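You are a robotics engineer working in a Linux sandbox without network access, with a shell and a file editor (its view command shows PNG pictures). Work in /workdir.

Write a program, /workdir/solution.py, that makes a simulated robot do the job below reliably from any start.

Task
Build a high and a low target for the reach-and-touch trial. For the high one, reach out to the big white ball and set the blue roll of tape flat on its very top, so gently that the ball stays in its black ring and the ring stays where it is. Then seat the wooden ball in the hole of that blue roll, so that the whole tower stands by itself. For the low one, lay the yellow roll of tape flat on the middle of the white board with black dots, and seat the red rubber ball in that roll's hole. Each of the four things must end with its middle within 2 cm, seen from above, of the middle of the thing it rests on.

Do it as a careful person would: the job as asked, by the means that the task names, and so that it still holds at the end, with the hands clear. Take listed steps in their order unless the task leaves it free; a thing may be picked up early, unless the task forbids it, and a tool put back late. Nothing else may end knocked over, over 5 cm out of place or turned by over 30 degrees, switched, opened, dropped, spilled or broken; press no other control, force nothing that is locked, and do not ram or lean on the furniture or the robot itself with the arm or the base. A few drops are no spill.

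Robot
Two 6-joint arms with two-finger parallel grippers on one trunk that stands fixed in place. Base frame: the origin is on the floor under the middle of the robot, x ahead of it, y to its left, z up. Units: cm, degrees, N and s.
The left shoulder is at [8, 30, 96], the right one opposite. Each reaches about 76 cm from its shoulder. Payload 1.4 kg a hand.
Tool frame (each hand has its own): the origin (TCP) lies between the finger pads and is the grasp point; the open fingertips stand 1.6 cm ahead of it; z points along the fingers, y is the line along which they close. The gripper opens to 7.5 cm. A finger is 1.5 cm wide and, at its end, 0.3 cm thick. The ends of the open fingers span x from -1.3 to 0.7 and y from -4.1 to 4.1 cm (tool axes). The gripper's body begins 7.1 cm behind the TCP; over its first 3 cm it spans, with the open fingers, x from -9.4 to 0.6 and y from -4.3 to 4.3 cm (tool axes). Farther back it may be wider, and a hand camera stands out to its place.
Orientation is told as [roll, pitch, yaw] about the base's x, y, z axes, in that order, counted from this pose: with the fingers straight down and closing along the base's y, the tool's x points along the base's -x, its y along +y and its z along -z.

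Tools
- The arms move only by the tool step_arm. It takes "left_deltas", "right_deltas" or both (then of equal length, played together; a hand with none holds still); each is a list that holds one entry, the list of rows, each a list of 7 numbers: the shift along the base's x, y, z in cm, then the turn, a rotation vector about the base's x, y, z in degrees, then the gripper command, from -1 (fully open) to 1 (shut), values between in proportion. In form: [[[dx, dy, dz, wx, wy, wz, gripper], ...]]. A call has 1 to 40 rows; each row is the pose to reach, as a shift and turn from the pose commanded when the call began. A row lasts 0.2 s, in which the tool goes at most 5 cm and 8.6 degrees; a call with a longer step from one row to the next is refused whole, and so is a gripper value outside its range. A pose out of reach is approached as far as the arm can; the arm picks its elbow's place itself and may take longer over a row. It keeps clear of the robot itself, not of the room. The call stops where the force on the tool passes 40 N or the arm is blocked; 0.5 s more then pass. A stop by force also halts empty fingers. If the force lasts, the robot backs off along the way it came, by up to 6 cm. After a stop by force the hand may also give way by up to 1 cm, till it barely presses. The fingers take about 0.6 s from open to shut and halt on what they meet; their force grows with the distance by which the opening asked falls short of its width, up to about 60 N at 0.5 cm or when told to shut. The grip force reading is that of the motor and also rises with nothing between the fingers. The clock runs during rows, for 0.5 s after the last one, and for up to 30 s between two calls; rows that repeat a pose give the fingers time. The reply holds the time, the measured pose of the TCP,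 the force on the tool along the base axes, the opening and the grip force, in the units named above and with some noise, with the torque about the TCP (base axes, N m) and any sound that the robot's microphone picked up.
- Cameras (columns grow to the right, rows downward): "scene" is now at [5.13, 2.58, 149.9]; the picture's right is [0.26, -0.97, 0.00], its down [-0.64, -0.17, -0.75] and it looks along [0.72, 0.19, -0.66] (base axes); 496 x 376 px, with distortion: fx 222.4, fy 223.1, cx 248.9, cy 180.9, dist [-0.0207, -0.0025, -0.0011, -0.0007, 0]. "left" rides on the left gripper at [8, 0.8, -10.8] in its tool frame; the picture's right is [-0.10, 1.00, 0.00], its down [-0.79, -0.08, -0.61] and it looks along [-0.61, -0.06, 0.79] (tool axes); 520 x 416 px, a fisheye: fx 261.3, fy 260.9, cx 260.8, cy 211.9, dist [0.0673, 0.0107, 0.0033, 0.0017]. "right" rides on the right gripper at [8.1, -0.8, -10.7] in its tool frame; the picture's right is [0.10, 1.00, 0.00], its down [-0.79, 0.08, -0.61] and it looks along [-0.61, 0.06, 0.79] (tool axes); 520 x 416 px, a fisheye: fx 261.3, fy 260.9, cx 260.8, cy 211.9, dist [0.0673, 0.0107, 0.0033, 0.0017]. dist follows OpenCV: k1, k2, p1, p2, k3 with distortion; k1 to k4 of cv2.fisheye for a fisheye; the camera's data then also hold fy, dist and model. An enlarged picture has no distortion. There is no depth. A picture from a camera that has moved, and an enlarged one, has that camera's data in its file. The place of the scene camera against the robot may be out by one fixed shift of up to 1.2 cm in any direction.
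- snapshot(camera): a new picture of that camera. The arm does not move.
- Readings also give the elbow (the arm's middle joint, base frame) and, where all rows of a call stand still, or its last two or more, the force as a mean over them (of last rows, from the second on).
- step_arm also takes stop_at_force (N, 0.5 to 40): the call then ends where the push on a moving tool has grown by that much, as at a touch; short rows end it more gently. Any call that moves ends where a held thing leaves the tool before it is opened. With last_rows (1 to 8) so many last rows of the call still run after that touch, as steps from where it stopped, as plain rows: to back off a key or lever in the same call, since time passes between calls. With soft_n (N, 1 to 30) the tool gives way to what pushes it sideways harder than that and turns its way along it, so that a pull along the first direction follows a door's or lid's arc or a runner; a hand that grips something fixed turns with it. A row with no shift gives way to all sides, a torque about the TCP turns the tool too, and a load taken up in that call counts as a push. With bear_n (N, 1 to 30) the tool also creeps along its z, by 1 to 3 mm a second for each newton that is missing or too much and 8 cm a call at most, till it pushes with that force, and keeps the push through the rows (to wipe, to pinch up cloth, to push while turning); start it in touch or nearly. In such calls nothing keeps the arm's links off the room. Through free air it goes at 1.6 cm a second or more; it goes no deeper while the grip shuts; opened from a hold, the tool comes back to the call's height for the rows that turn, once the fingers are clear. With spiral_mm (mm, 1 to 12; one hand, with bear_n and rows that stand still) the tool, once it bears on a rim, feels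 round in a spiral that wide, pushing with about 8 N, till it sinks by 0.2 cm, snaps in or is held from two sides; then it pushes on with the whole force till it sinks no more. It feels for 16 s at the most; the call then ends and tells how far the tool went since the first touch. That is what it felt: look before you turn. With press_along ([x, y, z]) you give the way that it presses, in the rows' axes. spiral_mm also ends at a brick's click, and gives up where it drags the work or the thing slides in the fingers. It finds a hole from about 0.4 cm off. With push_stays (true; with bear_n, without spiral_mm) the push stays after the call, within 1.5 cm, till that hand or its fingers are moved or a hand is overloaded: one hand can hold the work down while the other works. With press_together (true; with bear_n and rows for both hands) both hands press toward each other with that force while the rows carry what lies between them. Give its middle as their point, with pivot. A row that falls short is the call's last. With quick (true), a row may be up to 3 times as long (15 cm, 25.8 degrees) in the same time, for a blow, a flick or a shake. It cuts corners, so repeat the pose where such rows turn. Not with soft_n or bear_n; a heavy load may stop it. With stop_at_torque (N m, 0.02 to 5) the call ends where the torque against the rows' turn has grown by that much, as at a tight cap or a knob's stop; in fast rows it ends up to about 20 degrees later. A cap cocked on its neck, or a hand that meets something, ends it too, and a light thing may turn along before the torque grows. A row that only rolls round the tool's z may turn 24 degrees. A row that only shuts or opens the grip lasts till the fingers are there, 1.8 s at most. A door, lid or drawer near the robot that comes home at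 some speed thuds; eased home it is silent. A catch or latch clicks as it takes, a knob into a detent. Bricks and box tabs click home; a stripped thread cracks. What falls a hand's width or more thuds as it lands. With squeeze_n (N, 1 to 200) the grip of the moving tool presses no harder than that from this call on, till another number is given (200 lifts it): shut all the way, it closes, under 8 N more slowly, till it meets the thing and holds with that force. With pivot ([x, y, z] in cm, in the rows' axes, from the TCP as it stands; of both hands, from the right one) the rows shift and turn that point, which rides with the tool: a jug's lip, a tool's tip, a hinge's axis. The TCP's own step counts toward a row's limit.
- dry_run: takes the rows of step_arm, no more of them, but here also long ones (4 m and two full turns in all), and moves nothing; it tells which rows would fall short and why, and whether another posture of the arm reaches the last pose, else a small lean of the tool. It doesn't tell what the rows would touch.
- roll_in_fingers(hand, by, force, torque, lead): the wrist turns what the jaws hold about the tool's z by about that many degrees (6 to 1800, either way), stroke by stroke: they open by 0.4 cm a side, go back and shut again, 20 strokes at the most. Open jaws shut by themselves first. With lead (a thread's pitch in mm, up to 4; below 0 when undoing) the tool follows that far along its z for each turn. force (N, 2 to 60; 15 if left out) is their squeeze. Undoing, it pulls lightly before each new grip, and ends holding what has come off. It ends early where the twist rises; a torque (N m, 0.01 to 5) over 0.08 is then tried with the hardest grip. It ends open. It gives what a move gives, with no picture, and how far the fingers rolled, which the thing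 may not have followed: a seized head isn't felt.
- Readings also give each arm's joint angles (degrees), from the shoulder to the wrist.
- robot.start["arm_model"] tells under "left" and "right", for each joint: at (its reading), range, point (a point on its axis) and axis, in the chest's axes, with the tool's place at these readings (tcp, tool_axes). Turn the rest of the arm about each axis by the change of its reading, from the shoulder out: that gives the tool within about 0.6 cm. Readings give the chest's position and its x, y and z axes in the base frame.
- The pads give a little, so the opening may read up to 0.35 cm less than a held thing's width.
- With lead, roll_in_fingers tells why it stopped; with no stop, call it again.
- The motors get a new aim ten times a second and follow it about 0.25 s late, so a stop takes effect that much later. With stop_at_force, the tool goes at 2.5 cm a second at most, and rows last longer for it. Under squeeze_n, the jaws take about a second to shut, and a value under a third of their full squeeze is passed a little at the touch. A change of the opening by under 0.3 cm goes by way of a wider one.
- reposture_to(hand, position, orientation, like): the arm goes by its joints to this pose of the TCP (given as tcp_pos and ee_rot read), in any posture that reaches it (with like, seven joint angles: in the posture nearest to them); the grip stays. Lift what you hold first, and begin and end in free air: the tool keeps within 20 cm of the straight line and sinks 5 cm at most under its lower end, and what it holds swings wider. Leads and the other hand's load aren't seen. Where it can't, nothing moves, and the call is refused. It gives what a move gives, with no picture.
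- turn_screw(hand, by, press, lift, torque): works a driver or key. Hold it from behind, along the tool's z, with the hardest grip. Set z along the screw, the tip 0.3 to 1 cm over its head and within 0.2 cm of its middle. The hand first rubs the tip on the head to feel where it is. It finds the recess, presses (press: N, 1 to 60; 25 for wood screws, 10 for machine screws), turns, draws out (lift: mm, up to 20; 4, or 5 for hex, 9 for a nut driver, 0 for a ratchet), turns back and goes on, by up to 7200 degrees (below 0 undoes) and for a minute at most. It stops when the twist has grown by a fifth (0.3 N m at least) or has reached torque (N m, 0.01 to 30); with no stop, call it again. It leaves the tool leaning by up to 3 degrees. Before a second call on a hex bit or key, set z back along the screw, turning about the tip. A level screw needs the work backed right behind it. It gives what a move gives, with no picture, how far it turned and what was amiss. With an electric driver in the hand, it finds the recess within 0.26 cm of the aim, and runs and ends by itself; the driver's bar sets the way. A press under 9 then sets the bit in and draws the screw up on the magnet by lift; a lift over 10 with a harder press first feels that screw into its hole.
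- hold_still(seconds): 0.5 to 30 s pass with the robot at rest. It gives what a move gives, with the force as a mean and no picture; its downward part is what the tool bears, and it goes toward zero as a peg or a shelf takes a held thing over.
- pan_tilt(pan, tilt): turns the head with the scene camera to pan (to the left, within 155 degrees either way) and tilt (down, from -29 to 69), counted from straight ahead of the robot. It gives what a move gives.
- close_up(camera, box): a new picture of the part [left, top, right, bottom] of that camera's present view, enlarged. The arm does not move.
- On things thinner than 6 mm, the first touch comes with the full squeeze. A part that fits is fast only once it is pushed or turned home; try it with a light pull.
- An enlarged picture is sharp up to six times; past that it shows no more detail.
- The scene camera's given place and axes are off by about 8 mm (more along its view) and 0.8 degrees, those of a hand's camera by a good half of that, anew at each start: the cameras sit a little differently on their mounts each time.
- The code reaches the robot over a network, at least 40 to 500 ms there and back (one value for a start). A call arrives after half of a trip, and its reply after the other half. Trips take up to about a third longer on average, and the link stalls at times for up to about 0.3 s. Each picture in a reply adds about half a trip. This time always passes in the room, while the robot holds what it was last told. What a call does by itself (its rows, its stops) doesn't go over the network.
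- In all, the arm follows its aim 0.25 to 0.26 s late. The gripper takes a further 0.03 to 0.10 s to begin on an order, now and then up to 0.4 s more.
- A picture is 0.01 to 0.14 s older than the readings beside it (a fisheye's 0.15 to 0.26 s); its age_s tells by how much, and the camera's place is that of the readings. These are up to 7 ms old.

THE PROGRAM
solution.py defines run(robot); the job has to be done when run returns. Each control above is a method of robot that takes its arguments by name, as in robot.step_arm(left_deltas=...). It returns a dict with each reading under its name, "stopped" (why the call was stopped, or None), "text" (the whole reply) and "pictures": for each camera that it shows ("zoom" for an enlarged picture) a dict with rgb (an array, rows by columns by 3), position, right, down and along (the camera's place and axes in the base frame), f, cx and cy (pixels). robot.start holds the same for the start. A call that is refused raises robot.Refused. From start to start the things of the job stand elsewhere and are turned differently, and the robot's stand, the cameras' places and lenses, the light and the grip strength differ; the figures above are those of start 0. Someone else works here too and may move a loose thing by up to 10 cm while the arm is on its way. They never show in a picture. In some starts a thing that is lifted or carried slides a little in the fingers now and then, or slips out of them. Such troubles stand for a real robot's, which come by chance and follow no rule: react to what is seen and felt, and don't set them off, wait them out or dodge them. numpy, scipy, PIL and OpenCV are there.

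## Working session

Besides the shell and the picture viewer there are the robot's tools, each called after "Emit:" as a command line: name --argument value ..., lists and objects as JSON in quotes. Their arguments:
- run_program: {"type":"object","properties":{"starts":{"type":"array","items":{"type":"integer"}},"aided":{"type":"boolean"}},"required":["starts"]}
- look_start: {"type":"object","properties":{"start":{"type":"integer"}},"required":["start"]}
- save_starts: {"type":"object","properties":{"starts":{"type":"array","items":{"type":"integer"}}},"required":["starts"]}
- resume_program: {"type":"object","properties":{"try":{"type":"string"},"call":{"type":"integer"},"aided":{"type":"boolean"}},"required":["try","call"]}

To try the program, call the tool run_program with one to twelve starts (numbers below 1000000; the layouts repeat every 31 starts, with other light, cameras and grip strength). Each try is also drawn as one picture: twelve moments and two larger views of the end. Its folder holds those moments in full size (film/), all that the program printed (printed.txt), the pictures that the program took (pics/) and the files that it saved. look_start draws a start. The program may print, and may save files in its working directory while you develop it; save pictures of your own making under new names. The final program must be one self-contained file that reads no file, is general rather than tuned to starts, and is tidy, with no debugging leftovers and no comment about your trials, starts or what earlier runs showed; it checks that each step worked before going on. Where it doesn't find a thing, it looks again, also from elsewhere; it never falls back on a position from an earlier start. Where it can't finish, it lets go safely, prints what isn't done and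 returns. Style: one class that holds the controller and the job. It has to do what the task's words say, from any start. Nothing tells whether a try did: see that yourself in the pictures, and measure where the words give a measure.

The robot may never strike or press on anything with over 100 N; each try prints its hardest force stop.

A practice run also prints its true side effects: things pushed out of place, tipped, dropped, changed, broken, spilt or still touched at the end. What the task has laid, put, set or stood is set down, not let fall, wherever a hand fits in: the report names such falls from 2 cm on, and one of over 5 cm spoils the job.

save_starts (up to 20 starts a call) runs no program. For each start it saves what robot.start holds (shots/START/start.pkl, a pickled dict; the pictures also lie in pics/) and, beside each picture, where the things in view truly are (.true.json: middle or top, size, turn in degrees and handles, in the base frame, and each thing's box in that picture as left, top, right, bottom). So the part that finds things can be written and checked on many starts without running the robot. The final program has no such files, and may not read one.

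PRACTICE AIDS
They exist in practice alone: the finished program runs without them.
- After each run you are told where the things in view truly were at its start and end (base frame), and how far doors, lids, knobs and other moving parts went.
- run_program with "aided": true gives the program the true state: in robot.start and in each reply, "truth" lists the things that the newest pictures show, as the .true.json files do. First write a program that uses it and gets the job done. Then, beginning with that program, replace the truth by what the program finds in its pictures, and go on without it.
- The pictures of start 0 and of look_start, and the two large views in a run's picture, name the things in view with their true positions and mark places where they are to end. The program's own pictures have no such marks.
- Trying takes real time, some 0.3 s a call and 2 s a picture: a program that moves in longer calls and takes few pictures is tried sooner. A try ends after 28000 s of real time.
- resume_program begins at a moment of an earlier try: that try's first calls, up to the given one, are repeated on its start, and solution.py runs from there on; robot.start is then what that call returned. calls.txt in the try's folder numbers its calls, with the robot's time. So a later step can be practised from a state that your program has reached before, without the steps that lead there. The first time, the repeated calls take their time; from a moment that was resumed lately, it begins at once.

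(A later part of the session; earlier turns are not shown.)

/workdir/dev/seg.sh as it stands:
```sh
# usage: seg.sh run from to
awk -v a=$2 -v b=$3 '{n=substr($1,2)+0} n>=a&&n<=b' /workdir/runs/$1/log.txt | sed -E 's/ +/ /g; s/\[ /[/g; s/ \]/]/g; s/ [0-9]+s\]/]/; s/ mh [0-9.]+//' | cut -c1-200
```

Emit:
run_program --starts '[127,128,129,130,131,132,133,134,135,136,137,138]' --aided true

```text
start 127: the program ran to its end; ended at 240 s after 143 calls; force stops 0; side effects: none; picture: runs/016_start127/film.png
truly, at the start (base frame, cm): insulating tape middle [57.9, -15.9, 85.9], turned 53.0 degrees; white ball middle [71.0, -17.0, 90.2], turned -90.0 degrees; wooden ball middle [45.0, -2.0, 87.5], turned -90.0 degrees; insulating tape middle [56.1, 25.3, 85.9], turned 173.0 degrees; dot calibration board middle [54.0, 8.0, 85.3], turned -90.0 degrees; red ball middle [42.0, 25.0, 88.0], turned -90.0 degrees; speed dial middle [62.8, 27.0, 91.0], turned to -50.0 degrees (shut -50.0, open 50.0); turntable switch middle [62.2, 42.0, 90.5], turned to -25.0 degrees (shut -25.0, open 25.0); rubber ball ring middle [71.0, -17.0, 85.7], turned -90.0 degrees; touch probe middle [46.0, 58.9, 86.0], turned -90.0 degrees; touch meter switch middle [63.3, 12.8, 91.0], turned to 25.0 degrees (shut -25.0, open 25.0); zero button middle [62.9, 3.5, 90.9], slid to -0.0 (shut 0.0, open 0.4)
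truly, at the end (base frame, cm): insulating tape middle [71.0, -16.9, 95.9], turned 38.0 degrees; white ball middle [71.0, -17.0, 90.2], turned -90.0 degrees; wooden ball middle [71.0, -16.8, 98.6], turned -108.0 degrees; insulating tape middle [53.9, 7.9, 86.5], turned 120.0 degrees; dot calibration board middle [54.0, 8.0, 85.3], turned -90.0 degrees; red ball middle [53.9, 7.9, 89.9], turned -113.0 degrees; touch probe middle [46.0, 58.9, 86.0], turned -90.0 degrees; speed dial middle [62.8, 27.0, 91.0], turned to -50.0 degrees (shut -50.0, open 50.0); reset button middle [73.0, 53.5, 89.9], slid to -0.0 (shut 0.0, open 0.4); roll timer switch middle [72.3, 60.5, 90.0], turned to -25.0 degrees (shut -25.0, open 25.0); touch meter switch middle [63.3, 12.8, 91.0], turned to 25.0 degrees (shut -25.0, open 25.0)
truly, parts that move: speed dial turns from -50 (shut) to 50 (open) degrees: -50 at the start, -50 to -50 on the way, -50 at the end; turntable switch turns from -25 (shut) to 25 (open) degrees: -25 at the start, -25 to -25 on the way, -25 at the end; touch meter switch turns from -25 (shut) to 25 (open) degrees: 25 at the start, 25 to 25 on the way, 25 at the end; zero button slides from 0 (shut) to 4 (open) mm: -0 at the start, -0 to -0 on the way, -0 at the end; reset button slides from 0 (shut) to 4 (open) mm: -0 at the start, -0 to -0 on the way, -0 at the end; roll timer switch turns from -25 (shut) to 25 (open) degrees: -25 at the start, -25 to -25 on the way, -25 at the end; touch meter cup slides from -1 (shut) to 6 (open) mm: 0 at the start, 0 to 0 on the way, 0 at the end; turntable platter turns from 0 (shut) to 360 (open) degrees: 0 at the start, 0 to 0 on the way, 0 at the end

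start 128: the program ran to its end; ended at 300 s after 143 calls; force stops 0; side effects: none; picture: runs/016_start128/film.png
truly, at the start (base frame, cm): insulating tape middle [64.4, -25.8, 85.9], turned -133.0 degrees; white ball middle [76.0, -27.0, 90.2], turned -90.0 degrees; wooden ball middle [50.0, -12.0, 87.5], turned -90.0 degrees; insulating tape middle [57.5, 15.1, 85.9], turned 99.0 degrees; dot calibration board middle [59.0, -2.0, 85.3], turned -90.0 degrees; red ball middle [47.0, 15.0, 88.0], turned -90.0 degrees; touch probe middle [51.0, 48.9, 86.0], turned -90.0 degrees; turntable switch middle [67.2, 32.0, 90.5], turned to -25.0 degrees (shut -25.0, open 25.0); speed dial middle [67.8, 17.0, 91.0], turned to -50.0 degrees (shut -50.0, open 50.0); rubber ball ring middle [76.0, -27.0, 85.7], turned -90.0 degrees; zero button middle [67.9, -6.5, 90.9], slid to -0.0 (shut 0.0, open 0.4); touch meter switch middle [68.3, 2.8, 91.0], turned to 25.0 degrees (shut -25.0, open 25.0); reset button middle [78.0, 43.5, 89.9], slid to -0.0 (shut 0.0, open 0.4); roll timer switch middle [77.3, 50.5, 90.0], turned to -25.0 degrees (shut -25.0, open 25.0); turntable platter middle [82.5, 23.2, 90.6], turned to 0.0 degrees (shut 0.0, open 360.0)
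truly, at the end (base frame, cm): insulating tape middle [76.0, -26.8, 95.9], turned -157.0 degrees; white ball middle [76.0, -27.0, 90.2], turned -90.0 degrees; wooden ball middle [75.9, -26.7, 98.6], turned -101.0 degrees; insulating tape middle [58.9, -2.0, 86.5], turned 54.0 degrees; dot calibration board middle [59.0, -2.0, 85.3], turned -90.0 degrees; red ball middle [58.9, -2.0, 89.9], turned -171.0 degrees; touch probe middle [51.0, 48.9, 86.0], turned -90.0 degrees
truly, parts that move: turntable switch turns from -25 (shut) to 25 (open) degrees: -25 at the start, -25 to -25 on the way, -25 at the end; speed dial turns from -50 (shut) to 50 (open) degrees: -50 at the start, -50 to -50 on the way, -50 at the end; zero button slides from 0 (shut) to 4 (open) mm: -0 at the start, -0 to -0 on the way, -0 at the end; touch meter switch turns from -25 (shut) to 25 (open) degrees: 25 at the start, 25 to 25 on the way, 25 at the end; reset button slides from 0 (shut) to 4 (open) mm: -0 at the start, -0 to -0 on the way, -0 at the end; roll timer switch turns from -25 (shut) to 25 (open) degrees: -25 at the start, -25 to -25 on the way, -25 at the end; turntable platter turns from 0 (shut) to 360 (open) degrees: 0 at the start, 0 to 0 on the way, 0 at the end; touch meter cup slides from -1 (shut) to 6 (open) mm: 0 at the start, 0 to 0 on the way, 0 at the end

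start 129: the program ran to its end; ended at 276 s after 165 calls; force stops 0; side effects: none; picture: runs/016_start129/film.png
truly, at the start (base frame, cm): insulating tape middle [42.4, -10.1, 85.9], turned 131.0 degrees; white ball middle [66.0, -17.0, 90.2], turned -90.0 degrees; wooden ball middle [40.0, -2.0, 87.5], turned -90.0 degrees; insulating tape middle [48.2, 25.2, 85.9], turned -117.0 degrees; dot calibration board middle [49.0, 8.0, 85.3], turned -90.0 degrees; red ball middle [37.0, 25.0, 88.0], turned -90.0 degrees; speed dial middle [57.8, 27.0, 91.0], turned to -50.0 degrees (shut -50.0, open 50.0); turntable switch middle [57.2, 42.0, 90.5], turned to -25.0 degrees (shut -25.0, open 25.0); rubber ball ring middle [66.0, -17.0, 85.7], turned -90.0 degrees; touch meter switch middle [58.3, 12.8, 91.0], turned to 25.0 degrees (shut -25.0, open 25.0); touch probe middle [41.0, 58.9, 86.0], turned -90.0 degrees; zero button middle [57.9, 3.5, 90.9], slid to -0.0 (shut 0.0, open 0.4); turntable platter middle [72.5, 33.2, 90.6], turned to 0.0 degrees (shut 0.0, open 360.0); reset button middle [68.0, 53.5, 89.9], slid to -0.0 (shut 0.0, open 0.4)
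truly, at the end (base frame, cm): insulating tape middle [65.9, -17.1, 95.9], turned 94.0 degrees; white ball middle [66.0, -17.0, 90.2], turned -90.0 degrees; wooden ball middle [65.9, -17.1, 98.6], turned -117.0 degrees; insulating tape middle [48.8, 8.1, 86.5], turned -127.0 degrees; dot calibration board middle [49.0, 8.0, 85.3], turned -90.0 degrees; red ball middle [48.8, 8.1, 89.9], turned -105.0 degrees; touch probe middle [41.0, 58.9, 86.0], turned -90.0 degrees; speed dial middle [57.8, 27.0, 91.0], turned to -50.0 degrees (shut -50.0, open 50.0); reset button middle [68.0, 53.5, 89.9], slid to -0.0 (shut 0.0, open 0.4); roll timer switch middle [67.3, 60.5, 90.0], turned to -25.0 degrees (shut -25.0, open 25.0); touch meter switch middle [58.3, 12.8, 91.0], turned to 25.0 degrees (shut -25.0, open 25.0); turntable platter middle [72.5, 33.2, 90.6], turned to 0.0 degrees (shut 0.0, open 360.0)
truly, parts that move: speed dial turns from -50 (shut) to 50 (open) degrees: -50 at the start, -50 to -50 on the way, -50 at the end; turntable switch turns from -25 (shut) to 25 (open) degrees: -25 at the start, -25 to -25 on the way, -25 at the end; touch meter switch turns from -25 (shut) to 25 (open) degrees: 25 at the start, 25 to 25 on the way, 25 at the end; zero button slides from 0 (shut) to 4 (open) mm: -0 at the start, -0 to -0 on the way, -0 at the end; turntable platter turns from 0 (shut) to 360 (open) degrees: 0 at the start, 0 to 0 on the way, 0 at the end; reset button slides from 0 (shut) to 4 (open) mm: -0 at the start, -0 to -0 on the way, -0 at the end; roll timer switch turns from -25 (shut) to 25 (open) degrees: -25 at the start, -25 to -25 on the way, -25 at the end; touch meter cup slides from -1 (shut) to 6 (open) mm: 0 at the start, 0 to 0 on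 the way, 0 at the end

start 130: the program ran to its end; ended at 278 s after 159 calls; force stops 0; side effects: insulating tape was let fall 2 cm into its place; picture: runs/016_start130/film.png
truly, at the start (base frame, cm): insulating tape middle [50.2, -14.9, 85.9], turned 143.0 degrees; white ball middle [66.0, -22.0, 90.2], turned -90.0 degrees; wooden ball middle [40.0, -7.0, 87.5], turned -90.0 degrees; insulating tape middle [34.8, 11.4, 85.9], turned 164.0 degrees; dot calibration board middle [49.0, 3.0, 85.3], turned -90.0 degrees; red ball middle [37.0, 20.0, 88.0], turned -90.0 degrees; turntable switch middle [57.2, 37.0, 90.5], turned to -25.0 degrees (shut -25.0, open 25.0); speed dial middle [57.8, 22.0, 91.0], turned to -50.0 degrees (shut -50.0, open 50.0); rubber ball ring middle [66.0, -22.0, 85.7], turned -90.0 degrees; touch meter switch middle [58.3, 7.8, 91.0], turned to 25.0 degrees (shut -25.0, open 25.0); touch probe middle [41.0, 53.9, 86.0], turned -90.0 degrees; turntable platter middle [72.5, 28.2, 90.6], turned to 0.0 degrees (shut 0.0, open 360.0); zero button middle [57.9, -1.5, 90.9], slid to -0.0 (shut 0.0, open 0.4); reset button middle [68.0, 48.5, 89.9], slid to -0.0 (shut 0.0, open 0.4); roll timer switch middle [67.3, 55.5, 90.0], turned to -25.0 degrees (shut -25.0, open 25.0); touch meter cup middle [71.0, 3.0, 92.0], slid to 0.0 (shut -0.1, open 0.6)
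truly, at the end (base frame, cm): insulating tape middle [65.9, -22.3, 95.9], turned 105.0 degrees; white ball middle [66.0, -22.0, 90.2], turned -90.0 degrees; wooden ball middle [65.9, -22.4, 98.6], turned -117.0 degrees; insulating tape middle [49.1, 2.8, 86.5], turned 142.0 degrees; dot calibration board middle [49.0, 3.0, 85.3], turned -90.0 degrees; red ball middle [49.1, 2.8, 89.9], turned -105.0 degrees; touch probe middle [41.0, 53.9, 86.0], turned -90.0 degrees; turntable switch middle [57.2, 37.0, 90.5], turned to -25.0 degrees (shut -25.0, open 25.0); speed dial middle [57.8, 22.0, 91.0], turned to -50.0 degrees (shut -50.0, open 50.0); reset button middle [68.0, 48.5, 89.9], slid to -0.0 (shut 0.0, open 0.4); roll timer switch middle [67.3, 55.5, 90.0], turned to -25.0 degrees (shut -25.0, open 25.0); rubber ball ring middle [66.0, -22.0, 85.7], turned -90.0 degrees; turntable platter middle [72.5, 28.2, 90.6], turned to 0.0 degrees (shut 0.0, open 360.0); touch meter switch middle [58.3, 7.8, 91.0], turned to 25.0 degrees (shut -25.0, open 25.0); blue ball middle [60.2, 77.5, 88.2], turned -90.0 degrees
truly, parts that move: turntable switch turns from -25 (shut) to 25 (open) degrees: -25 at the start, -25 to -25 on the way, -25 at the end; speed dial turns from -50 (shut) to 50 (open) degrees: -50 at the start, -50 to -50 on the way, -50 at the end; touch meter switch turns from -25 (shut) to 25 (open) degrees: 25 at the start, 25 to 25 on the way, 25 at the end; turntable platter turns from 0 (shut) to 360 (open) degrees: 0 at the start, 0 to 0 on the way, 0 at the end; zero button slides from 0 (shut) to 4 (open) mm: -0 at the start, -0 to -0 on the way, -0 at the end; reset button slides from 0 (shut) to 4 (open) mm: -0 at the start, -0 to -0 on the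 way, -0 at the end; roll timer switch turns from -25 (shut) to 25 (open) degrees: -25 at the start, -25 to -25 on the way, -25 at the end; touch meter cup slides from -1 (shut) to 6 (open) mm: 0 at the start, 0 to 0 on the way, 0 at the end
Trouble: the blue roll slipped out of the fingers.

start 131: the program ran to its end; ended at 288 s after 172 calls; force stops 0; side effects: none; picture: runs/016_start131/film.png
truly, at the start (base frame, cm): insulating tape middle [63.5, -12.2, 85.9], turned 10.0 degrees; white ball middle [71.0, -22.0, 90.2], turned -90.0 degrees; wooden ball middle [45.0, -7.0, 87.5], turned -90.0 degrees; insulating tape middle [54.3, 15.9, 85.9], turned -22.0 degrees; dot calibration board middle [54.0, 3.0, 85.3], turned -90.0 degrees; red ball middle [42.0, 20.0, 88.0], turned -90.0 degrees; turntable switch middle [62.2, 37.0, 90.5], turned to -25.0 degrees (shut -25.0, open 25.0); speed dial middle [62.8, 22.0, 91.0], turned to -50.0 degrees (shut -50.0, open 50.0); touch probe middle [46.0, 53.9, 86.0], turned -90.0 degrees; rubber ball ring middle [71.0, -22.0, 85.7], turned -90.0 degrees; touch meter switch middle [63.3, 7.8, 91.0], turned to 25.0 degrees (shut -25.0, open 25.0); zero button middle [62.9, -1.5, 90.9], slid to -0.0 (shut 0.0, open 0.4); turntable platter middle [77.5, 28.2, 90.6], turned to 0.0 degrees (shut 0.0, open 360.0); reset button middle [73.0, 48.5, 89.9], slid to -0.0 (shut 0.0, open 0.4); roll timer switch middle [72.3, 55.5, 90.0], turned to -25.0 degrees (shut -25.0, open 25.0)
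truly, at the end (base frame, cm): insulating tape middle [71.2, -22.2, 95.9], turned 3.0 degrees; white ball middle [71.0, -22.0, 90.2], turned -90.0 degrees; wooden ball middle [71.3, -22.3, 98.6], turned -109.0 degrees; insulating tape middle [53.9, 3.1, 86.5], turned -66.0 degrees; dot calibration board middle [54.0, 3.0, 85.3], turned -90.0 degrees; red ball middle [53.9, 3.1, 89.9], turned -105.0 degrees; touch probe middle [46.0, 53.9, 86.0], turned -90.0 degrees; speed dial middle [62.8, 22.0, 91.0], turned to -50.0 degrees (shut -50.0, open 50.0); reset button middle [73.0, 48.5, 89.9], slid to -0.0 (shut 0.0, open 0.4); rubber ball ring middle [71.0, -22.0, 85.7], turned -90.0 degrees
truly, parts that move: turntable switch turns from -25 (shut) to 25 (open) degrees: -25 at the start, -25 to -25 on the way, -25 at the end; speed dial turns from -50 (shut) to 50 (open) degrees: -50 at the start, -50 to -50 on the way, -50 at the end; touch meter switch turns from -25 (shut) to 25 (open) degrees: 25 at the start, 25 to 25 on the way, 25 at the end; zero button slides from 0 (shut) to 4 (open) mm: -0 at the start, -0 to -0 on the way, -0 at the end; turntable platter turns from 0 (shut) to 360 (open) degrees: 0 at the start, 0 to 0 on the way, 0 at the end; reset button slides from 0 (shut) to 4 (open) mm: -0 at the start, -0 to -0 on the way, -0 at the end; roll timer switch turns from -25 (shut) to 25 (open) degrees: -25 at the start, -25 to -25 on the way, -25 at the end; touch meter cup slides from -1 (shut) to 6 (open) mm: 0 at the start, 0 to 0 on the way, 0 at the end

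start 132: the program ran to its end; ended at 280 s after 139 calls; force stops 0; side effects: none; picture: runs/016_start132/film.png
truly, at the start (base frame, cm): insulating tape middle [43.7, -14.5, 85.9], turned 88.0 degrees; white ball middle [66.0, -17.0, 90.2], turned -90.0 degrees; wooden ball middle [40.0, -2.0, 87.5], turned -90.0 degrees; insulating tape middle [38.5, 13.6, 85.9], turned 6.0 degrees; dot calibration board middle [49.0, 8.0, 85.3], turned -90.0 degrees; red ball middle [37.0, 25.0, 88.0], turned -90.0 degrees; speed dial middle [57.8, 27.0, 91.0], turned to -50.0 degrees (shut -50.0, open 50.0); turntable switch middle [57.2, 42.0, 90.5], turned to -25.0 degrees (shut -25.0, open 25.0); rubber ball ring middle [66.0, -17.0, 85.7], turned -90.0 degrees; touch meter switch middle [58.3, 12.8, 91.0], turned to 25.0 degrees (shut -25.0, open 25.0); touch probe middle [41.0, 58.9, 86.0], turned -90.0 degrees; zero button middle [57.9, 3.5, 90.9], slid to -0.0 (shut 0.0, open 0.4); turntable platter middle [72.5, 33.2, 90.6], turned to 0.0 degrees (shut 0.0, open 360.0); reset button middle [68.0, 53.5, 89.9], slid to -0.0 (shut 0.0, open 0.4)
truly, at the end (base frame, cm): insulating tape middle [66.1, -17.3, 95.9], turned 78.0 degrees; white ball middle [66.0, -17.0, 90.2], turned -90.0 degrees; wooden ball middle [66.1, -17.4, 98.6], turned -110.0 degrees; insulating tape middle [48.8, 8.1, 86.5], turned 7.0 degrees; dot calibration board middle [49.0, 8.0, 85.3], turned -90.0 degrees; red ball middle [48.8, 8.1, 89.9], turned -113.0 degrees; touch probe middle [41.0, 58.9, 86.0], turned -90.0 degrees; speed dial middle [57.8, 27.0, 91.0], turned to -50.0 degrees (shut -50.0, open 50.0); reset button middle [68.0, 53.5, 89.9],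 slid to -0.0 (shut 0.0, open 0.4); roll timer switch middle [67.3, 60.5, 90.0], turned to -25.0 degrees (shut -25.0, open 25.0); touch meter switch middle [58.3, 12.8, 91.0], turned to 25.0 degrees (shut -25.0, open 25.0); turntable platter middle [72.5, 33.2, 90.6], turned to 0.0 degrees (shut 0.0, open 360.0); rubber ball ring middle [66.0, -17.0, 85.7], turned -90.0 degrees
truly, parts that move: speed dial turns from -50 (shut) to 50 (open) degrees: -50 at the start, -50 to -50 on the way, -50 at the end; turntable switch turns from -25 (shut) to 25 (open) degrees: -25 at the start, -25 to -25 on the way, -25 at the end; touch meter switch turns from -25 (shut) to 25 (open) degrees: 25 at the start, 25 to 25 on the way, 25 at the end; zero button slides from 0 (shut) to 4 (open) mm: -0 at the start, -0 to -0 on the way, -0 at the end; turntable platter turns from 0 (shut) to 360 (open) degrees: 0 at the start, 0 to 0 on the way, 0 at the end; reset button slides from 0 (shut) to 4 (open) mm: -0 at the start, -0 to -0 on the way, -0 at the end; roll timer switch turns from -25 (shut) to 25 (open) degrees: -25 at the start, -25 to -25 on the way, -25 at the end; touch meter cup slides from -1 (shut) to 6 (open) mm: 0 at the start, 0 to 0 on the way, 0 at the end

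start 133: the program ran to its end; ended at 286 s after 136 calls; force stops 0; side effects: none; picture: runs/016_start133/film.png
truly, at the start (base frame, cm): insulating tape middle [55.9, -12.1, 85.9], turned 85.0 degrees; white ball middle [66.0, -22.0, 90.2], turned -90.0 degrees; wooden ball middle [40.0, -7.0, 87.5], turned -90.0 degrees; insulating tape middle [52.3, 16.6, 85.9], turned -169.0 degrees; dot calibration board middle [49.0, 3.0, 85.3], turned -90.0 degrees; red ball middle [37.0, 20.0, 88.0], turned -90.0 degrees; speed dial middle [57.8, 22.0, 91.0], turned to -50.0 degrees (shut -50.0, open 50.0); rubber ball ring middle [66.0, -22.0, 85.7], turned -90.0 degrees; touch probe middle [41.0, 53.9, 86.0], turned -90.0 degrees; touch meter switch middle [58.3, 7.8, 91.0], turned to 25.0 degrees (shut -25.0, open 25.0); turntable platter middle [72.5, 28.2, 90.6], turned to 0.0 degrees (shut 0.0, open 360.0); reset button middle [68.0, 48.5, 89.9], slid to -0.0 (shut 0.0, open 0.4); zero button middle [57.9, -1.5, 90.9], slid to -0.0 (shut 0.0, open 0.4); roll timer switch middle [67.3, 55.5, 90.0], turned to -25.0 degrees (shut -25.0, open 25.0); touch meter cup middle [71.0, 3.0, 92.0], slid to 0.0 (shut -0.1, open 0.6)
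truly, at the end (base frame, cm): insulating tape middle [65.9, -22.2, 95.9], turned 78.0 degrees; white ball middle [66.0, -22.0, 90.2], turned -90.0 degrees; wooden ball middle [65.9, -22.3, 98.6], turned -111.0 degrees; insulating tape middle [48.9, 3.0, 86.5], turned 146.0 degrees; dot calibration board middle [49.0, 3.0, 85.3], turned -90.0 degrees; red ball middle [48.9, 3.0, 89.9], turned -105.0 degrees; touch probe middle [41.0, 53.9, 86.0], turned -90.0 degrees; speed dial middle [57.8, 22.0, 91.0], turned to -50.0 degrees (shut -50.0, open 50.0); reset button middle [68.0, 48.5, 89.9], slid to -0.0 (shut 0.0, open 0.4); rubber ball ring middle [66.0, -22.0, 85.7], turned -90.0 degrees; turntable platter middle [72.5, 28.2, 90.6], turned to 0.0 degrees (shut 0.0, open 360.0); touch meter switch middle [58.3, 7.8, 91.0], turned to 25.0 degrees (shut -25.0, open 25.0); blue ball middle [60.2, 77.5, 88.2], turned -90.0 degrees
truly, parts that move: speed dial turns from -50 (shut) to 50 (open) degrees: -50 at the start, -50 to -50 on the way, -50 at the end; touch meter switch turns from -25 (shut) to 25 (open) degrees: 25 at the start, 25 to 25 on the way, 25 at the end; turntable platter turns from 0 (shut) to 360 (open) degrees: 0 at the start, 0 to 0 on the way, 0 at the end; reset button slides from 0 (shut) to 4 (open) mm: -0 at the start, -0 to -0 on the way, -0 at the end; zero button slides from 0 (shut) to 4 (open) mm: -0 at the start, -0 to -0 on the way, -0 at the end; roll timer switch turns from -25 (shut) to 25 (open) degrees: -25 at the start, -25 to -25 on the way, -25 at the end; touch meter cup slides from -1 (shut) to 6 (open) mm: 0 at the start, 0 to 0 on the way, 0 at the end; turntable switch turns from -25 (shut) to 25 (open) degrees: -25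 at the start, -25 to -25 on the way, -25 at the end

start 134: the program ran to its end; ended at 281 s after 141 calls; force stops 0; side effects: none; picture: runs/016_start134/film.png
truly, at the start (base frame, cm): insulating tape middle [55.4, -16.1, 85.9], turned -107.0 degrees; white ball middle [71.0, -22.0, 90.2], turned -90.0 degrees; wooden ball middle [45.0, -7.0, 87.5], turned -90.0 degrees; insulating tape middle [54.8, 16.9, 85.9], turned 114.0 degrees; dot calibration board middle [54.0, 3.0, 85.3], turned -90.0 degrees; red ball middle [42.0, 20.0, 88.0], turned -90.0 degrees; turntable switch middle [62.2, 37.0, 90.5], turned to -25.0 degrees (shut -25.0, open 25.0); speed dial middle [62.8, 22.0, 91.0], turned to -50.0 degrees (shut -50.0, open 50.0); touch probe middle [46.0, 53.9, 86.0], turned -90.0 degrees; rubber ball ring middle [71.0, -22.0, 85.7], turned -90.0 degrees; touch meter switch middle [63.3, 7.8, 91.0], turned to 25.0 degrees (shut -25.0, open 25.0); zero button middle [62.9, -1.5, 90.9], slid to -0.0 (shut 0.0, open 0.4); turntable platter middle [77.5, 28.2, 90.6], turned to 0.0 degrees (shut 0.0, open 360.0); reset button middle [73.0, 48.5, 89.9], slid to -0.0 (shut 0.0, open 0.4); roll timer switch middle [72.3, 55.5, 90.0], turned to -25.0 degrees (shut -25.0, open 25.0)
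truly, at the end (base frame, cm): insulating tape middle [71.3, -21.9, 95.9], turned -137.0 degrees; white ball middle [71.0, -22.0, 90.2], turned -90.0 degrees; wooden ball middle [71.4, -21.9, 98.6], turned -113.0 degrees; insulating tape middle [53.7, 3.1, 86.5], turned 70.0 degrees; dot calibration board middle [54.0, 3.0, 85.3], turned -90.0 degrees; red ball middle [53.7, 3.1, 89.9], turned -104.0 degrees; touch probe middle [46.0, 53.9, 86.0], turned -90.0 degrees; turntable switch middle [62.2, 37.0, 90.5], turned to -25.0 degrees (shut -25.0, open 25.0); speed dial middle [62.8, 22.0, 91.0], turned to -50.0 degrees (shut -50.0, open 50.0); reset button middle [73.0, 48.5, 89.9], slid to -0.0 (shut 0.0, open 0.4); roll timer switch middle [72.3, 55.5, 90.0], turned to -25.0 degrees (shut -25.0, open 25.0)
truly, parts that move: turntable switch turns from -25 (shut) to 25 (open) degrees: -25 at the start, -25 to -25 on the way, -25 at the end; speed dial turns from -50 (shut) to 50 (open) degrees: -50 at the start, -50 to -50 on the way, -50 at the end; touch meter switch turns from -25 (shut) to 25 (open) degrees: 25 at the start, 25 to 25 on the way, 25 at the end; zero button slides from 0 (shut) to 4 (open) mm: -0 at the start, -0 to -0 on the way, -0 at the end; turntable platter turns from 0 (shut) to 360 (open) degrees: 0 at the start, 0 to 0 on the way, 0 at the end; reset button slides from 0 (shut) to 4 (open) mm: -0 at the start, -0 to -0 on the way, -0 at the end; roll timer switch turns from -25 (shut) to 25 (open) degrees: -25 at the start, -25 to -25 on the way, -25 at the end; touch meter cup slides from -1 (shut) to 6 (open) mm: 0 at the start, 0 to 0 on the way, 0 at the end

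start 135: the program ran to its end; ended at 251 s after 168 calls; force stops 0; side effects: none; picture: runs/016_start135/film.png
truly, at the start (base frame, cm): insulating tape middle [56.5, -20.4, 85.9], turned 149.0 degrees; white ball middle [71.0, -22.0, 90.2], turned -90.0 degrees; wooden ball middle [45.0, -7.0, 87.5], turned -90.0 degrees; insulating tape middle [50.5, 24.1, 85.9], turned -92.0 degrees; dot calibration board middle [54.0, 3.0, 85.3], turned -90.0 degrees; red ball middle [42.0, 20.0, 88.0], turned -90.0 degrees; speed dial middle [62.8, 22.0, 91.0], turned to -50.0 degrees (shut -50.0, open 50.0); touch probe middle [46.0, 53.9, 86.0], turned -90.0 degrees; rubber ball ring middle [71.0, -22.0, 85.7], turned -90.0 degrees; touch meter switch middle [63.3, 7.8, 91.0], turned to 25.0 degrees (shut -25.0, open 25.0); zero button middle [62.9, -1.5, 90.9], slid to -0.0 (shut 0.0, open 0.4); turntable platter middle [77.5, 28.2, 90.6], turned to 0.0 degrees (shut 0.0, open 360.0); reset button middle [73.0, 48.5, 89.9], slid to -0.0 (shut 0.0, open 0.4); roll timer switch middle [72.3, 55.5, 90.0], turned to -25.0 degrees (shut -25.0, open 25.0)
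truly, at the end (base frame, cm): insulating tape middle [71.1, -22.0, 95.9], turned 134.0 degrees; white ball middle [71.0, -22.0, 90.2], turned -90.0 degrees; wooden ball middle [71.1, -22.0, 98.6], turned -108.0 degrees; insulating tape middle [50.1, 9.6, 86.5], turned -114.0 degrees; dot calibration board middle [50.1, 9.6, 85.3], turned -90.0 degrees; red ball middle [50.1, 9.6, 89.9], turned -98.0 degrees; touch probe middle [46.0, 53.9, 86.0], turned -90.0 degrees; speed dial middle [62.8, 22.0, 91.0], turned to -50.0 degrees (shut -50.0, open 50.0); reset button middle [73.0, 48.5, 89.9], slid to -0.0 (shut 0.0, open 0.4); roll timer switch middle [72.3, 55.5, 90.0], turned to -25.0 degrees (shut -25.0, open 25.0)
truly, parts that move: speed dial turns from -50 (shut) to 50 (open) degrees: -50 at the start, -50 to -50 on the way, -50 at the end; touch meter switch turns from -25 (shut) to 25 (open) degrees: 25 at the start, 25 to 25 on the way, 25 at the end; zero button slides from 0 (shut) to 4 (open) mm: -0 at the start, -0 to -0 on the way, -0 at the end; turntable platter turns from 0 (shut) to 360 (open) degrees: 0 at the start, 0 to 0 on the way, 0 at the end; reset button slides from 0 (shut) to 4 (open) mm: -0 at the start, -0 to -0 on the way, -0 at the end; roll timer switch turns from -25 (shut) to 25 (open) degrees: -25 at the start, -25 to -25 on the way, -25 at the end; turntable switch turns from -25 (shut) to 25 (open) degrees: -25 at the start, -25 to -25 on the way, -25 at the end; touch meter cup slides from -1 (shut) to 6 (open) mm: 0 at the start, 0 to 0 on the way, 0 at the end

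start 136: the program ran to its end; ended at 281 s after 168 calls; force stops 0; side effects: none; picture: runs/016_start136/film.png
truly, at the start (base frame, cm): insulating tape middle [48.4, -12.5, 85.9], turned -108.0 degrees; white ball middle [66.0, -17.0, 90.2], turned -90.0 degrees; wooden ball middle [40.0, -2.0, 87.5], turned -90.0 degrees; insulating tape middle [49.8, 21.1, 85.9], turned -92.0 degrees; dot calibration board middle [49.0, 8.0, 85.3], turned -90.0 degrees; red ball middle [37.0, 25.0, 88.0], turned -90.0 degrees; speed dial middle [57.8, 27.0, 91.0], turned to -50.0 degrees (shut -50.0, open 50.0); rubber ball ring middle [66.0, -17.0, 85.7], turned -90.0 degrees; touch meter switch middle [58.3, 12.8, 91.0], turned to 25.0 degrees (shut -25.0, open 25.0); touch probe middle [41.0, 58.9, 86.0], turned -90.0 degrees; zero button middle [57.9, 3.5, 90.9], slid to -0.0 (shut 0.0, open 0.4); turntable platter middle [72.5, 33.2, 90.6], turned to 0.0 degrees (shut 0.0, open 360.0); reset button middle [68.0, 53.5, 89.9], slid to -0.0 (shut 0.0, open 0.4)
truly, at the end (base frame, cm): insulating tape middle [66.0, -17.4, 95.9], turned -109.0 degrees; white ball middle [66.0, -17.0, 90.2], turned -90.0 degrees; wooden ball middle [65.9, -17.6, 98.6], turned -111.0 degrees; insulating tape middle [48.8, 8.1, 86.5], turned -129.0 degrees; dot calibration board middle [49.0, 8.0, 85.3], turned -90.0 degrees; red ball middle [48.8, 8.1, 89.9], turned -105.0 degrees; turntable switch middle [57.2, 42.0, 90.5], turned to -25.0 degrees (shut -25.0, open 25.0); touch probe middle [41.0, 58.9, 86.0], turned -90.0 degrees; speed dial middle [57.8, 27.0, 91.0], turned to -50.0 degrees (shut -50.0, open 50.0); reset button middle [68.0, 53.5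, 89.9], slid to -0.0 (shut 0.0, open 0.4); roll timer switch middle [67.3, 60.5, 90.0], turned to -25.0 degrees (shut -25.0, open 25.0); touch meter switch middle [58.3, 12.8, 91.0], turned to 25.0 degrees (shut -25.0, open 25.0); turntable platter middle [72.5, 33.2, 90.6], turned to 0.0 degrees (shut 0.0, open 360.0); rubber ball ring middle [66.0, -17.0, 85.7], turned -90.0 degrees
truly, parts that move: speed dial turns from -50 (shut) to 50 (open) degrees: -50 at the start, -50 to -50 on the way, -50 at the end; touch meter switch turns from -25 (shut) to 25 (open) degrees: 25 at the start, 25 to 25 on the way, 25 at the end; zero button slides from 0 (shut) to 4 (open) mm: -0 at the start, -0 to -0 on the way, -0 at the end; turntable platter turns from 0 (shut) to 360 (open) degrees: 0 at the start, 0 to 0 on the way, 0 at the end; reset button slides from 0 (shut) to 4 (open) mm: -0 at the start, -0 to -0 on the way, -0 at the end; roll timer switch turns from -25 (shut) to 25 (open) degrees: -25 at the start, -25 to -25 on the way, -25 at the end; turntable switch turns from -25 (shut) to 25 (open) degrees: -25 at the start, -25 to -25 on the way, -25 at the end; touch meter cup slides from -1 (shut) to 6 (open) mm: 0 at the start, 0 to 0 on the way, 0 at the end

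start 137: the program ran to its end; ended at 264 s after 158 calls; force stops 0; side effects: none; picture: runs/016_start137/film.png
truly, at the start (base frame, cm): insulating tape middle [61.5, -5.7, 85.9], turned -68.0 degrees; white ball middle [66.0, -17.0, 90.2], turned -90.0 degrees; wooden ball middle [40.0, -2.0, 87.5], turned -90.0 degrees; insulating tape middle [49.2, 21.9, 85.9], turned 56.0 degrees; dot calibration board middle [49.0, 8.0, 85.3], turned -90.0 degrees; red ball middle [37.0, 25.0, 88.0], turned -90.0 degrees; speed dial middle [57.8, 27.0, 91.0], turned to -50.0 degrees (shut -50.0, open 50.0); turntable switch middle [57.2, 42.0, 90.5], turned to -25.0 degrees (shut -25.0, open 25.0); rubber ball ring middle [66.0, -17.0, 85.7], turned -90.0 degrees; touch meter switch middle [58.3, 12.8, 91.0], turned to 25.0 degrees (shut -25.0, open 25.0); touch probe middle [41.0, 58.9, 86.0], turned -90.0 degrees; zero button middle [57.9, 3.5, 90.9], slid to -0.0 (shut 0.0, open 0.4); turntable platter middle [72.5, 33.2, 90.6], turned to 0.0 degrees (shut 0.0, open 360.0); reset button middle [68.0, 53.5, 89.9], slid to -0.0 (shut 0.0, open 0.4)
truly, at the end (base frame, cm): insulating tape middle [65.9, -17.1, 95.9], turned -90.0 degrees; white ball middle [66.0, -17.0, 90.2], turned -90.0 degrees; wooden ball middle [65.9, -17.2, 98.6], turned -115.0 degrees; insulating tape middle [46.6, 10.1, 86.5], turned 19.0 degrees; dot calibration board middle [46.8, 10.1, 85.3], turned -90.0 degrees; red ball middle [46.6, 10.1, 89.9], turned -105.0 degrees; touch probe middle [41.0, 58.9, 86.0], turned -90.0 degrees; speed dial middle [57.8, 27.0, 91.0], turned to -50.0 degrees (shut -50.0, open 50.0); reset button middle [68.0, 53.5, 89.9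], slid to -0.0 (shut 0.0, open 0.4); touch meter switch middle [58.3, 12.8, 91.0], turned to 25.0 degrees (shut -25.0, open 25.0); turntable platter middle [72.5, 33.2, 90.6], turned to 0.0 degrees (shut 0.0, open 360.0)
truly, parts that move: speed dial turns from -50 (shut) to 50 (open) degrees: -50 at the start, -50 to -50 on the way, -50 at the end; turntable switch turns from -25 (shut) to 25 (open) degrees: -25 at the start, -25 to -25 on the way, -25 at the end; touch meter switch turns from -25 (shut) to 25 (open) degrees: 25 at the start, 25 to 25 on the way, 25 at the end; zero button slides from 0 (shut) to 4 (open) mm: -0 at the start, -0 to -0 on the way, -0 at the end; turntable platter turns from 0 (shut) to 360 (open) degrees: 0 at the start, 0 to 0 on the way, 0 at the end; reset button slides from 0 (shut) to 4 (open) mm: -0 at the start, -0 to -0 on the way, -0 at the end; roll timer switch turns from -25 (shut) to 25 (open) degrees: -25 at the start, -25 to -25 on the way, -25 at the end; touch meter cup slides from -1 (shut) to 6 (open) mm: 0 at the start, 0 to 0 on the way, 0 at the end

start 138: the program ran to its end; ended at 822 s after 519 calls; force stops 0; side effects: none; picture: runs/016_start138/film.png
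truly, at the start (base frame, cm): insulating tape middle [50.8, -10.8, 85.9], turned -20.0 degrees; white ball middle [71.0, -17.0, 90.2], turned -90.0 degrees; wooden ball middle [45.0, -2.0, 87.5], turned -90.0 degrees; insulating tape middle [51.1, 23.9, 85.9], turned 119.0 degrees; dot calibration board middle [54.0, 8.0, 85.3], turned -90.0 degrees; red ball middle [42.0, 25.0, 88.0], turned -90.0 degrees; speed dial middle [62.8, 27.0, 91.0], turned to -50.0 degrees (shut -50.0, open 50.0); turntable switch middle [62.2, 42.0, 90.5], turned to -25.0 degrees (shut -25.0, open 25.0); rubber ball ring middle [71.0, -17.0, 85.7], turned -90.0 degrees; touch meter switch middle [63.3, 12.8, 91.0], turned to 25.0 degrees (shut -25.0, open 25.0); touch probe middle [46.0, 58.9, 86.0], turned -90.0 degrees; zero button middle [62.9, 3.5, 90.9], slid to -0.0 (shut 0.0, open 0.4)
truly, at the end (base frame, cm): insulating tape middle [59.2, -18.4, 85.9], turned -31.0 degrees; white ball middle [71.0, -17.0, 90.2], turned -90.0 degrees; wooden ball middle [45.0, -2.0, 87.5], turned -90.0 degrees; insulating tape middle [53.9, 7.9, 86.5], turned 119.0 degrees; dot calibration board middle [54.0, 8.0, 85.3], turned -90.0 degrees; red ball middle [53.9, 7.9, 89.9], turned -105.0 degrees; touch probe middle [46.0, 58.9, 86.0], turned -90.0 degrees; speed dial middle [62.8, 27.0, 91.0], turned to -50.0 degrees (shut -50.0, open 50.0); reset button middle [73.0, 53.5, 89.9], slid to -0.0 (shut 0.0, open 0.4); touch meter switch middle [63.3, 12.8, 91.0], turned to 25.0 degrees (shut -25.0, open 25.0)
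truly, parts that move: speed dial turns from -50 (shut) to 50 (open) degrees: -50 at the start, -50 to -50 on the way, -50 at the end; turntable switch turns from -25 (shut) to 25 (open) degrees: -25 at the start, -25 to -25 on the way, -25 at the end; touch meter switch turns from -25 (shut) to 25 (open) degrees: 25 at the start, 25 to 25 on the way, 25 at the end; zero button slides from 0 (shut) to 4 (open) mm: -0 at the start, -0 to -0 on the way, -0 at the end; reset button slides from 0 (shut) to 4 (open) mm: -0 at the start, -0 to -0 on the way, -0 at the end; roll timer switch turns from -25 (shut) to 25 (open) degrees: -25 at the start, -25 to -25 on the way, -25 at the end; touch meter cup slides from -1 (shut) to 6 (open) mm: 0 at the start, 0 to 0 on the way, 0 at the end; turntable platter turns from 0 (shut) to 360 (open) degrees: 0 at the start, 0 to 0 on the way, 0 at the end
Trouble: the blue roll can't be set down there as it is held.
Trouble: the blue roll can't be set down there as it is held.
Trouble: the blue roll can't be set down there as it is held.
Trouble: the blue roll can't be set down there as it is held.
Trouble: the blue roll can't be set down there as it is held.
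Trouble: the blue roll can't be set down there as it is held.
Trouble: the right hand does not see the blue roll.
Trouble: the right hand does not see the blue roll.
Trouble: the blue roll can't be set down there as it is held.
Trouble: the right hand does not see the blue roll.
Trouble: the right hand does not see the blue roll.
Trouble: the blue roll can't be set down there as it is held.
Not done: the blue roll does not rest on the middle of the white ball.
Not done: the wooden ball does not rest on the middle of the blue roll.
```

```bash
cd /workdir; python3 dev/ev.py runs/016* | sed -E 's/ rel@[0-9]+\[-?0\.[01]? -?0\.[01]? -0\.[34]\]//g' | cut -c1-420; sh dev/seg.sh 016_start138 20 50 | grep -v "ax \[" | sed 's/skew \[[^]]*\] //' | cut -c1-165
```

```text
016_start127 | bl | wo | ye | re
016_start128 RED BALL@21[-1.3 4.1 0. ] | bl | wo | ye | re
016_start129 | bl | bl WHITE BALL@59[0. 0. 0.1] WHITE BALL@60[0. 0. -0.1] | wo | ye | re SLIDE@149[0.1 0. 0.3 0. ]
016_start130 | bl | bl WHITE BALL@62[0. 0. 0.1] WHITE BALL@63[0. 0. -0.1] [63 110s] REPLY stopped in row 10 (right hand): the held thing left the tool; the commanded pose is now the me [63 110s] TROUBLE the blue roll slipped out of the fingers | wo | ye | re
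016_start131 | bl spot | bl rel@77[0.2 -0.1 -0.3] | wo | ye | re
016_start132 | bl | wo rel@73[-0.1 0. -0.5] | ye | re
016_start133 | bl | wo | ye | re
016_start134 | bl | wo BLUE ROLL@73[0.3 0. 0. ] | ye | re
016_start135 | bl | wo BOARD@75[-3.9 6.6 0. ] | ye SLIDE@116[0.2 0. 0.4 0. ] | re
016_start136 | bl | bl | wo | ye | re rel@159[-0.2 0.1 -0.4]
016_start137 | bl | wo BOARD@68[-2.2 2.1 0. ] | ye | re
016_start138 | bl SLIDE@33[-0.2 0. -0.3 -6.5] [33 61s] HOMED False [4.95 1.21 -5.69] SLIDE@39[0.2 0. 0.2 6.3] [39 70s] HOMED False [0.26 0.05 -0.79] SLIDE@41[-0.2 0. -0.2 -6. ] [41 73s] HOMED False [4.79 0.9 -5.87] SLIDE@47[0.2 0. 0.2 5.5] [47 82s] HOMED False [0.12 0.11 -0.79] SLIDE@51[-0.1 -0. -0.2 -5.5] [51 90s] HOMED False [0.63 0.2 -3.21] SLIDE@57[0.2 0. 0.2 5.9] [57 99s] HOMED False [0.25 0.03 -0.58] [57 99s] T
[22] look right tcp [47.63 3.98 95.76] shift [0.9 0.58 0.44] w 7.5 
[22] wo[-0.01 -0. -0.]1.00 re[0. 0.21 -0.03]1.00 bl[0.02 -0.03 -0.03]0.88 ye[0.08 0.19 -0.1]0.67 bo[0.02 -0.04 -0.02]1.00
[22] ROUTE blue roll right yaw 22 tilt 65 spot None cpu 0.1
[22] HOME None -> blue roll yaw 22 tilt 65 [51.55 -10.5 87.] q [23.71 23.26 115.97 -36.44 -2.76 -2.2] room 2.7
[24] look right tcp [46.31 -12.54 93.14] shift [0.55 0.53 1.01] w 7.5 
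[24] wo[-0.04 0. 0.03]0.86 bl[0.1 0.01 -0.04]0.99 ye[0.22 0.6 -0.03]0.97 wh[-0.26 -0.08 -0.06]0.70
[25] reach [51.13 -10.71 89.76] err [-0.05 -0.05 -0.24] [-0.09 0.22 0.17] calls 1
[26] look right tcp [51.12 -10.86 89.53] shift [0.58 0.43 1.02] w 7.5 
[26] wo[0. 0.01 0.03]0.74 bl[-0.01 0.02 -0.02]1.00
[27] reach [51.64 -10.47 86.93] err [0.04 -0.03 -0.07] [-0.03 0.23 0.07] calls 1
[28] look right tcp [51.68 -10.5 86.87] shift [0.58 0.43 1.02] w 7.5 
[28] 
[28] HOMED True [-0.04 0.03 0.07]
[29] TRUE blue roll [50.9 -11. 86.] moved [0.1 -0.2 0.1]
[29] GRIP 5.95 20.3 [51.71 -10.57 86.9]
[30] TRUE blue roll [46.4 -12.7 92.2] moved [-4.5 -1.7 6.2]
[31] look right tcp [47.41 -12.35 93.11] shift [0.68 0.38 0.98] w 5.95 load [0.31 0. 0.67] tilt 64.8 side 0.1 hit 0.00
[31] wo[-0.05 0. 0.02]0.82 ye[-0.87 -2.59 0.23]0.66 wh[-0.27 0.08 -0.03]0.67
[31] HOME blue roll -> white ball yaw 15 tilt 65 [71.79 -16.64 96.83] q [10.73 48.64 47.96 6.46 2.04 -0.38] room 6.5
[32] TRUE blue roll [66.1 -18.2 101.6] moved [19.7 -5.5 9.4]
[33] look right tcp [67.05 -17.8 102.44] shift [0.69 0.45 0.92] w 5.95 load [0.14 0. 0.34] tilt 58.3 side 0.1 hit 0.61
[33] wh[-0. -0. 0.]0.63
[33] HOMED False [4.95 1.21 -5.69]
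[33] HOME blue roll -> white ball yaw 15 tilt 60 [72.02 -16.59 96.57] q [10.76 53.51 35.82 18.73 1.83 -0.06] room 7.5
[34] TRUE blue roll [66.7 -18.2 101.7] moved [0.6 0. 0.1]
[35] look right tcp [67.74 -17.83 102.58] shift [0.74 0.44 0.87] w 5.95 load [0.12 0.01 0.33] tilt 58.0 side 0.7 hit 0.58
[35] wh[-0.03 -0. 0.02]0.67
[36] TRUE blue roll [70.5 -17.4 98.4] moved [3.8 0.8 -3.3]
[36] reach [71.45 -16.71 99.36] err [0.02 -0. -0.06] [-0.11 0.24 0.05] calls 1
[37] look right tcp [71.51 -17. 99.3] shift [0.77 0.15 0.86] w 5.95 load [0.11 0.01 0.34] tilt 58.0 side 0.1 hit 0.58
[37] wh[-0. 0.06 -0.]0.67
[38] TRUE blue roll [70.7 -17.1 96.7] moved [0.2 0.3 -1.7]
[38] reach [71.77 -16.58 97.66] err [-0.13 -0.02 0.01] [-0.21 0.21 0.02] calls 1
[39] look right tcp [71.65 -16.6 97.68] shift [0.78 0.15 0.87] w 5.95 load [0.3 0.01 0.52] tilt 64.3 side -0.2 hit 0.64
[39] wh[-0.01 0. -0.]0.60
[39] HOMED False [0.26 0.05 -0.79]
[39] HOME blue roll -> white ball yaw 15 tilt 65 [71.87 -16.56 96.79] q [11.11 48.74 47.6 6.74 1.56 -0.56] room 6.5
[40] TRUE blue roll [66.2 -17.8 101.7] moved [-4.5 -0.7 5.]
[41] look right tcp [67.18 -17.48 102.64] shift [0.7 0.41 0.86] w 5.95 load [0.14 0.01 0.35] tilt 58.3 side -0.1 hit 0.62
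[41] wh[0.01 -0.04 0.]0.61
[41] HOMED False [4.79 0.9 -5.87]
[41] HOME blue roll -> white ball yaw 15 tilt 60 [71.99 -16.57 96.59] q [10.92 53.4 35.84 18.83 1.4 -0.09] room 7.5
[42] TRUE blue roll [66.7 -18. 101.7] moved [0.5 -0.2 0.]
[43] look right tcp [67.64 -17.66 102.62] shift [0.72 0.43 0.88] w 5.95 load [0.13 0. 0.32] tilt 58.3 side 0.3 hit 0.58
[43] wh[-0.01 -0.01 -0.01]0.67
[44] TRUE blue roll [70.5 -17.4 98.6] moved [3.8 0.6 -3.1]
[44] reach [71.45 -16.68 99.36] err [-0.05 -0.06 0.2] [-0.09 0.15 0.03] calls 1
[45] look right tcp [71.46 -17.01 99.54] shift [0.78 0.16 0.86] w 5.95 load [0.12 0.01 0.33] tilt 58.3 side -0.2 hit 0.55
[45] wh[-0.01 0.05 0.]0.63
[46] TRUE blue roll [70.8 -17.1 96.7] moved [0.3 0.3 -1.9]
[46] reach [71.77 -16.57 97.66] err [0.02 -0.06 -0.02] [-0.06 0.03 0.28] calls 1
[47] look right tcp [71.78 -16.65 97.64] shift [0.77 0.14 0.86] w 5.95 load [0.29 0.02 0.52] tilt 63.8 side 0.1 hit 0.62
[47] wh[0. 0.01 0.]0.57
[47] HOMED False [0.12 0.11 -0.79]
[47] HOME blue roll -> white ball yaw 15 tilt 65 [71.86 -16.56 96.77] q [11.24 48.77 47.56 6.78 1.12 -0.54] room 6.5
[48] TRUE blue roll [66.1 -17.9 101.5] moved [-4.7 -0.8 4.8]
[49] look right tcp [67.11 -17.63 102.42] shift [0.7 0.36 0.87] w 5.95 load [0.29 0.02 0.52] tilt 63.8 side 0.1 hit 0.62
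[49] wh[0.01 -0.03 -0.]0.63
[50] TRUE blue roll [70.4 -17.1 99.1] moved [4.3 0.8 -2.4]
[50] reach [71.33 -16.7 99.57] err [0.01 0.07 0.36] [0.2 -0.64 0.1] calls 1
```

```bash
cd /workdir/dev; python3 ld.py 016_start138 3 0.9 26 28 31 33 37 39
```

```text
(no output)
```

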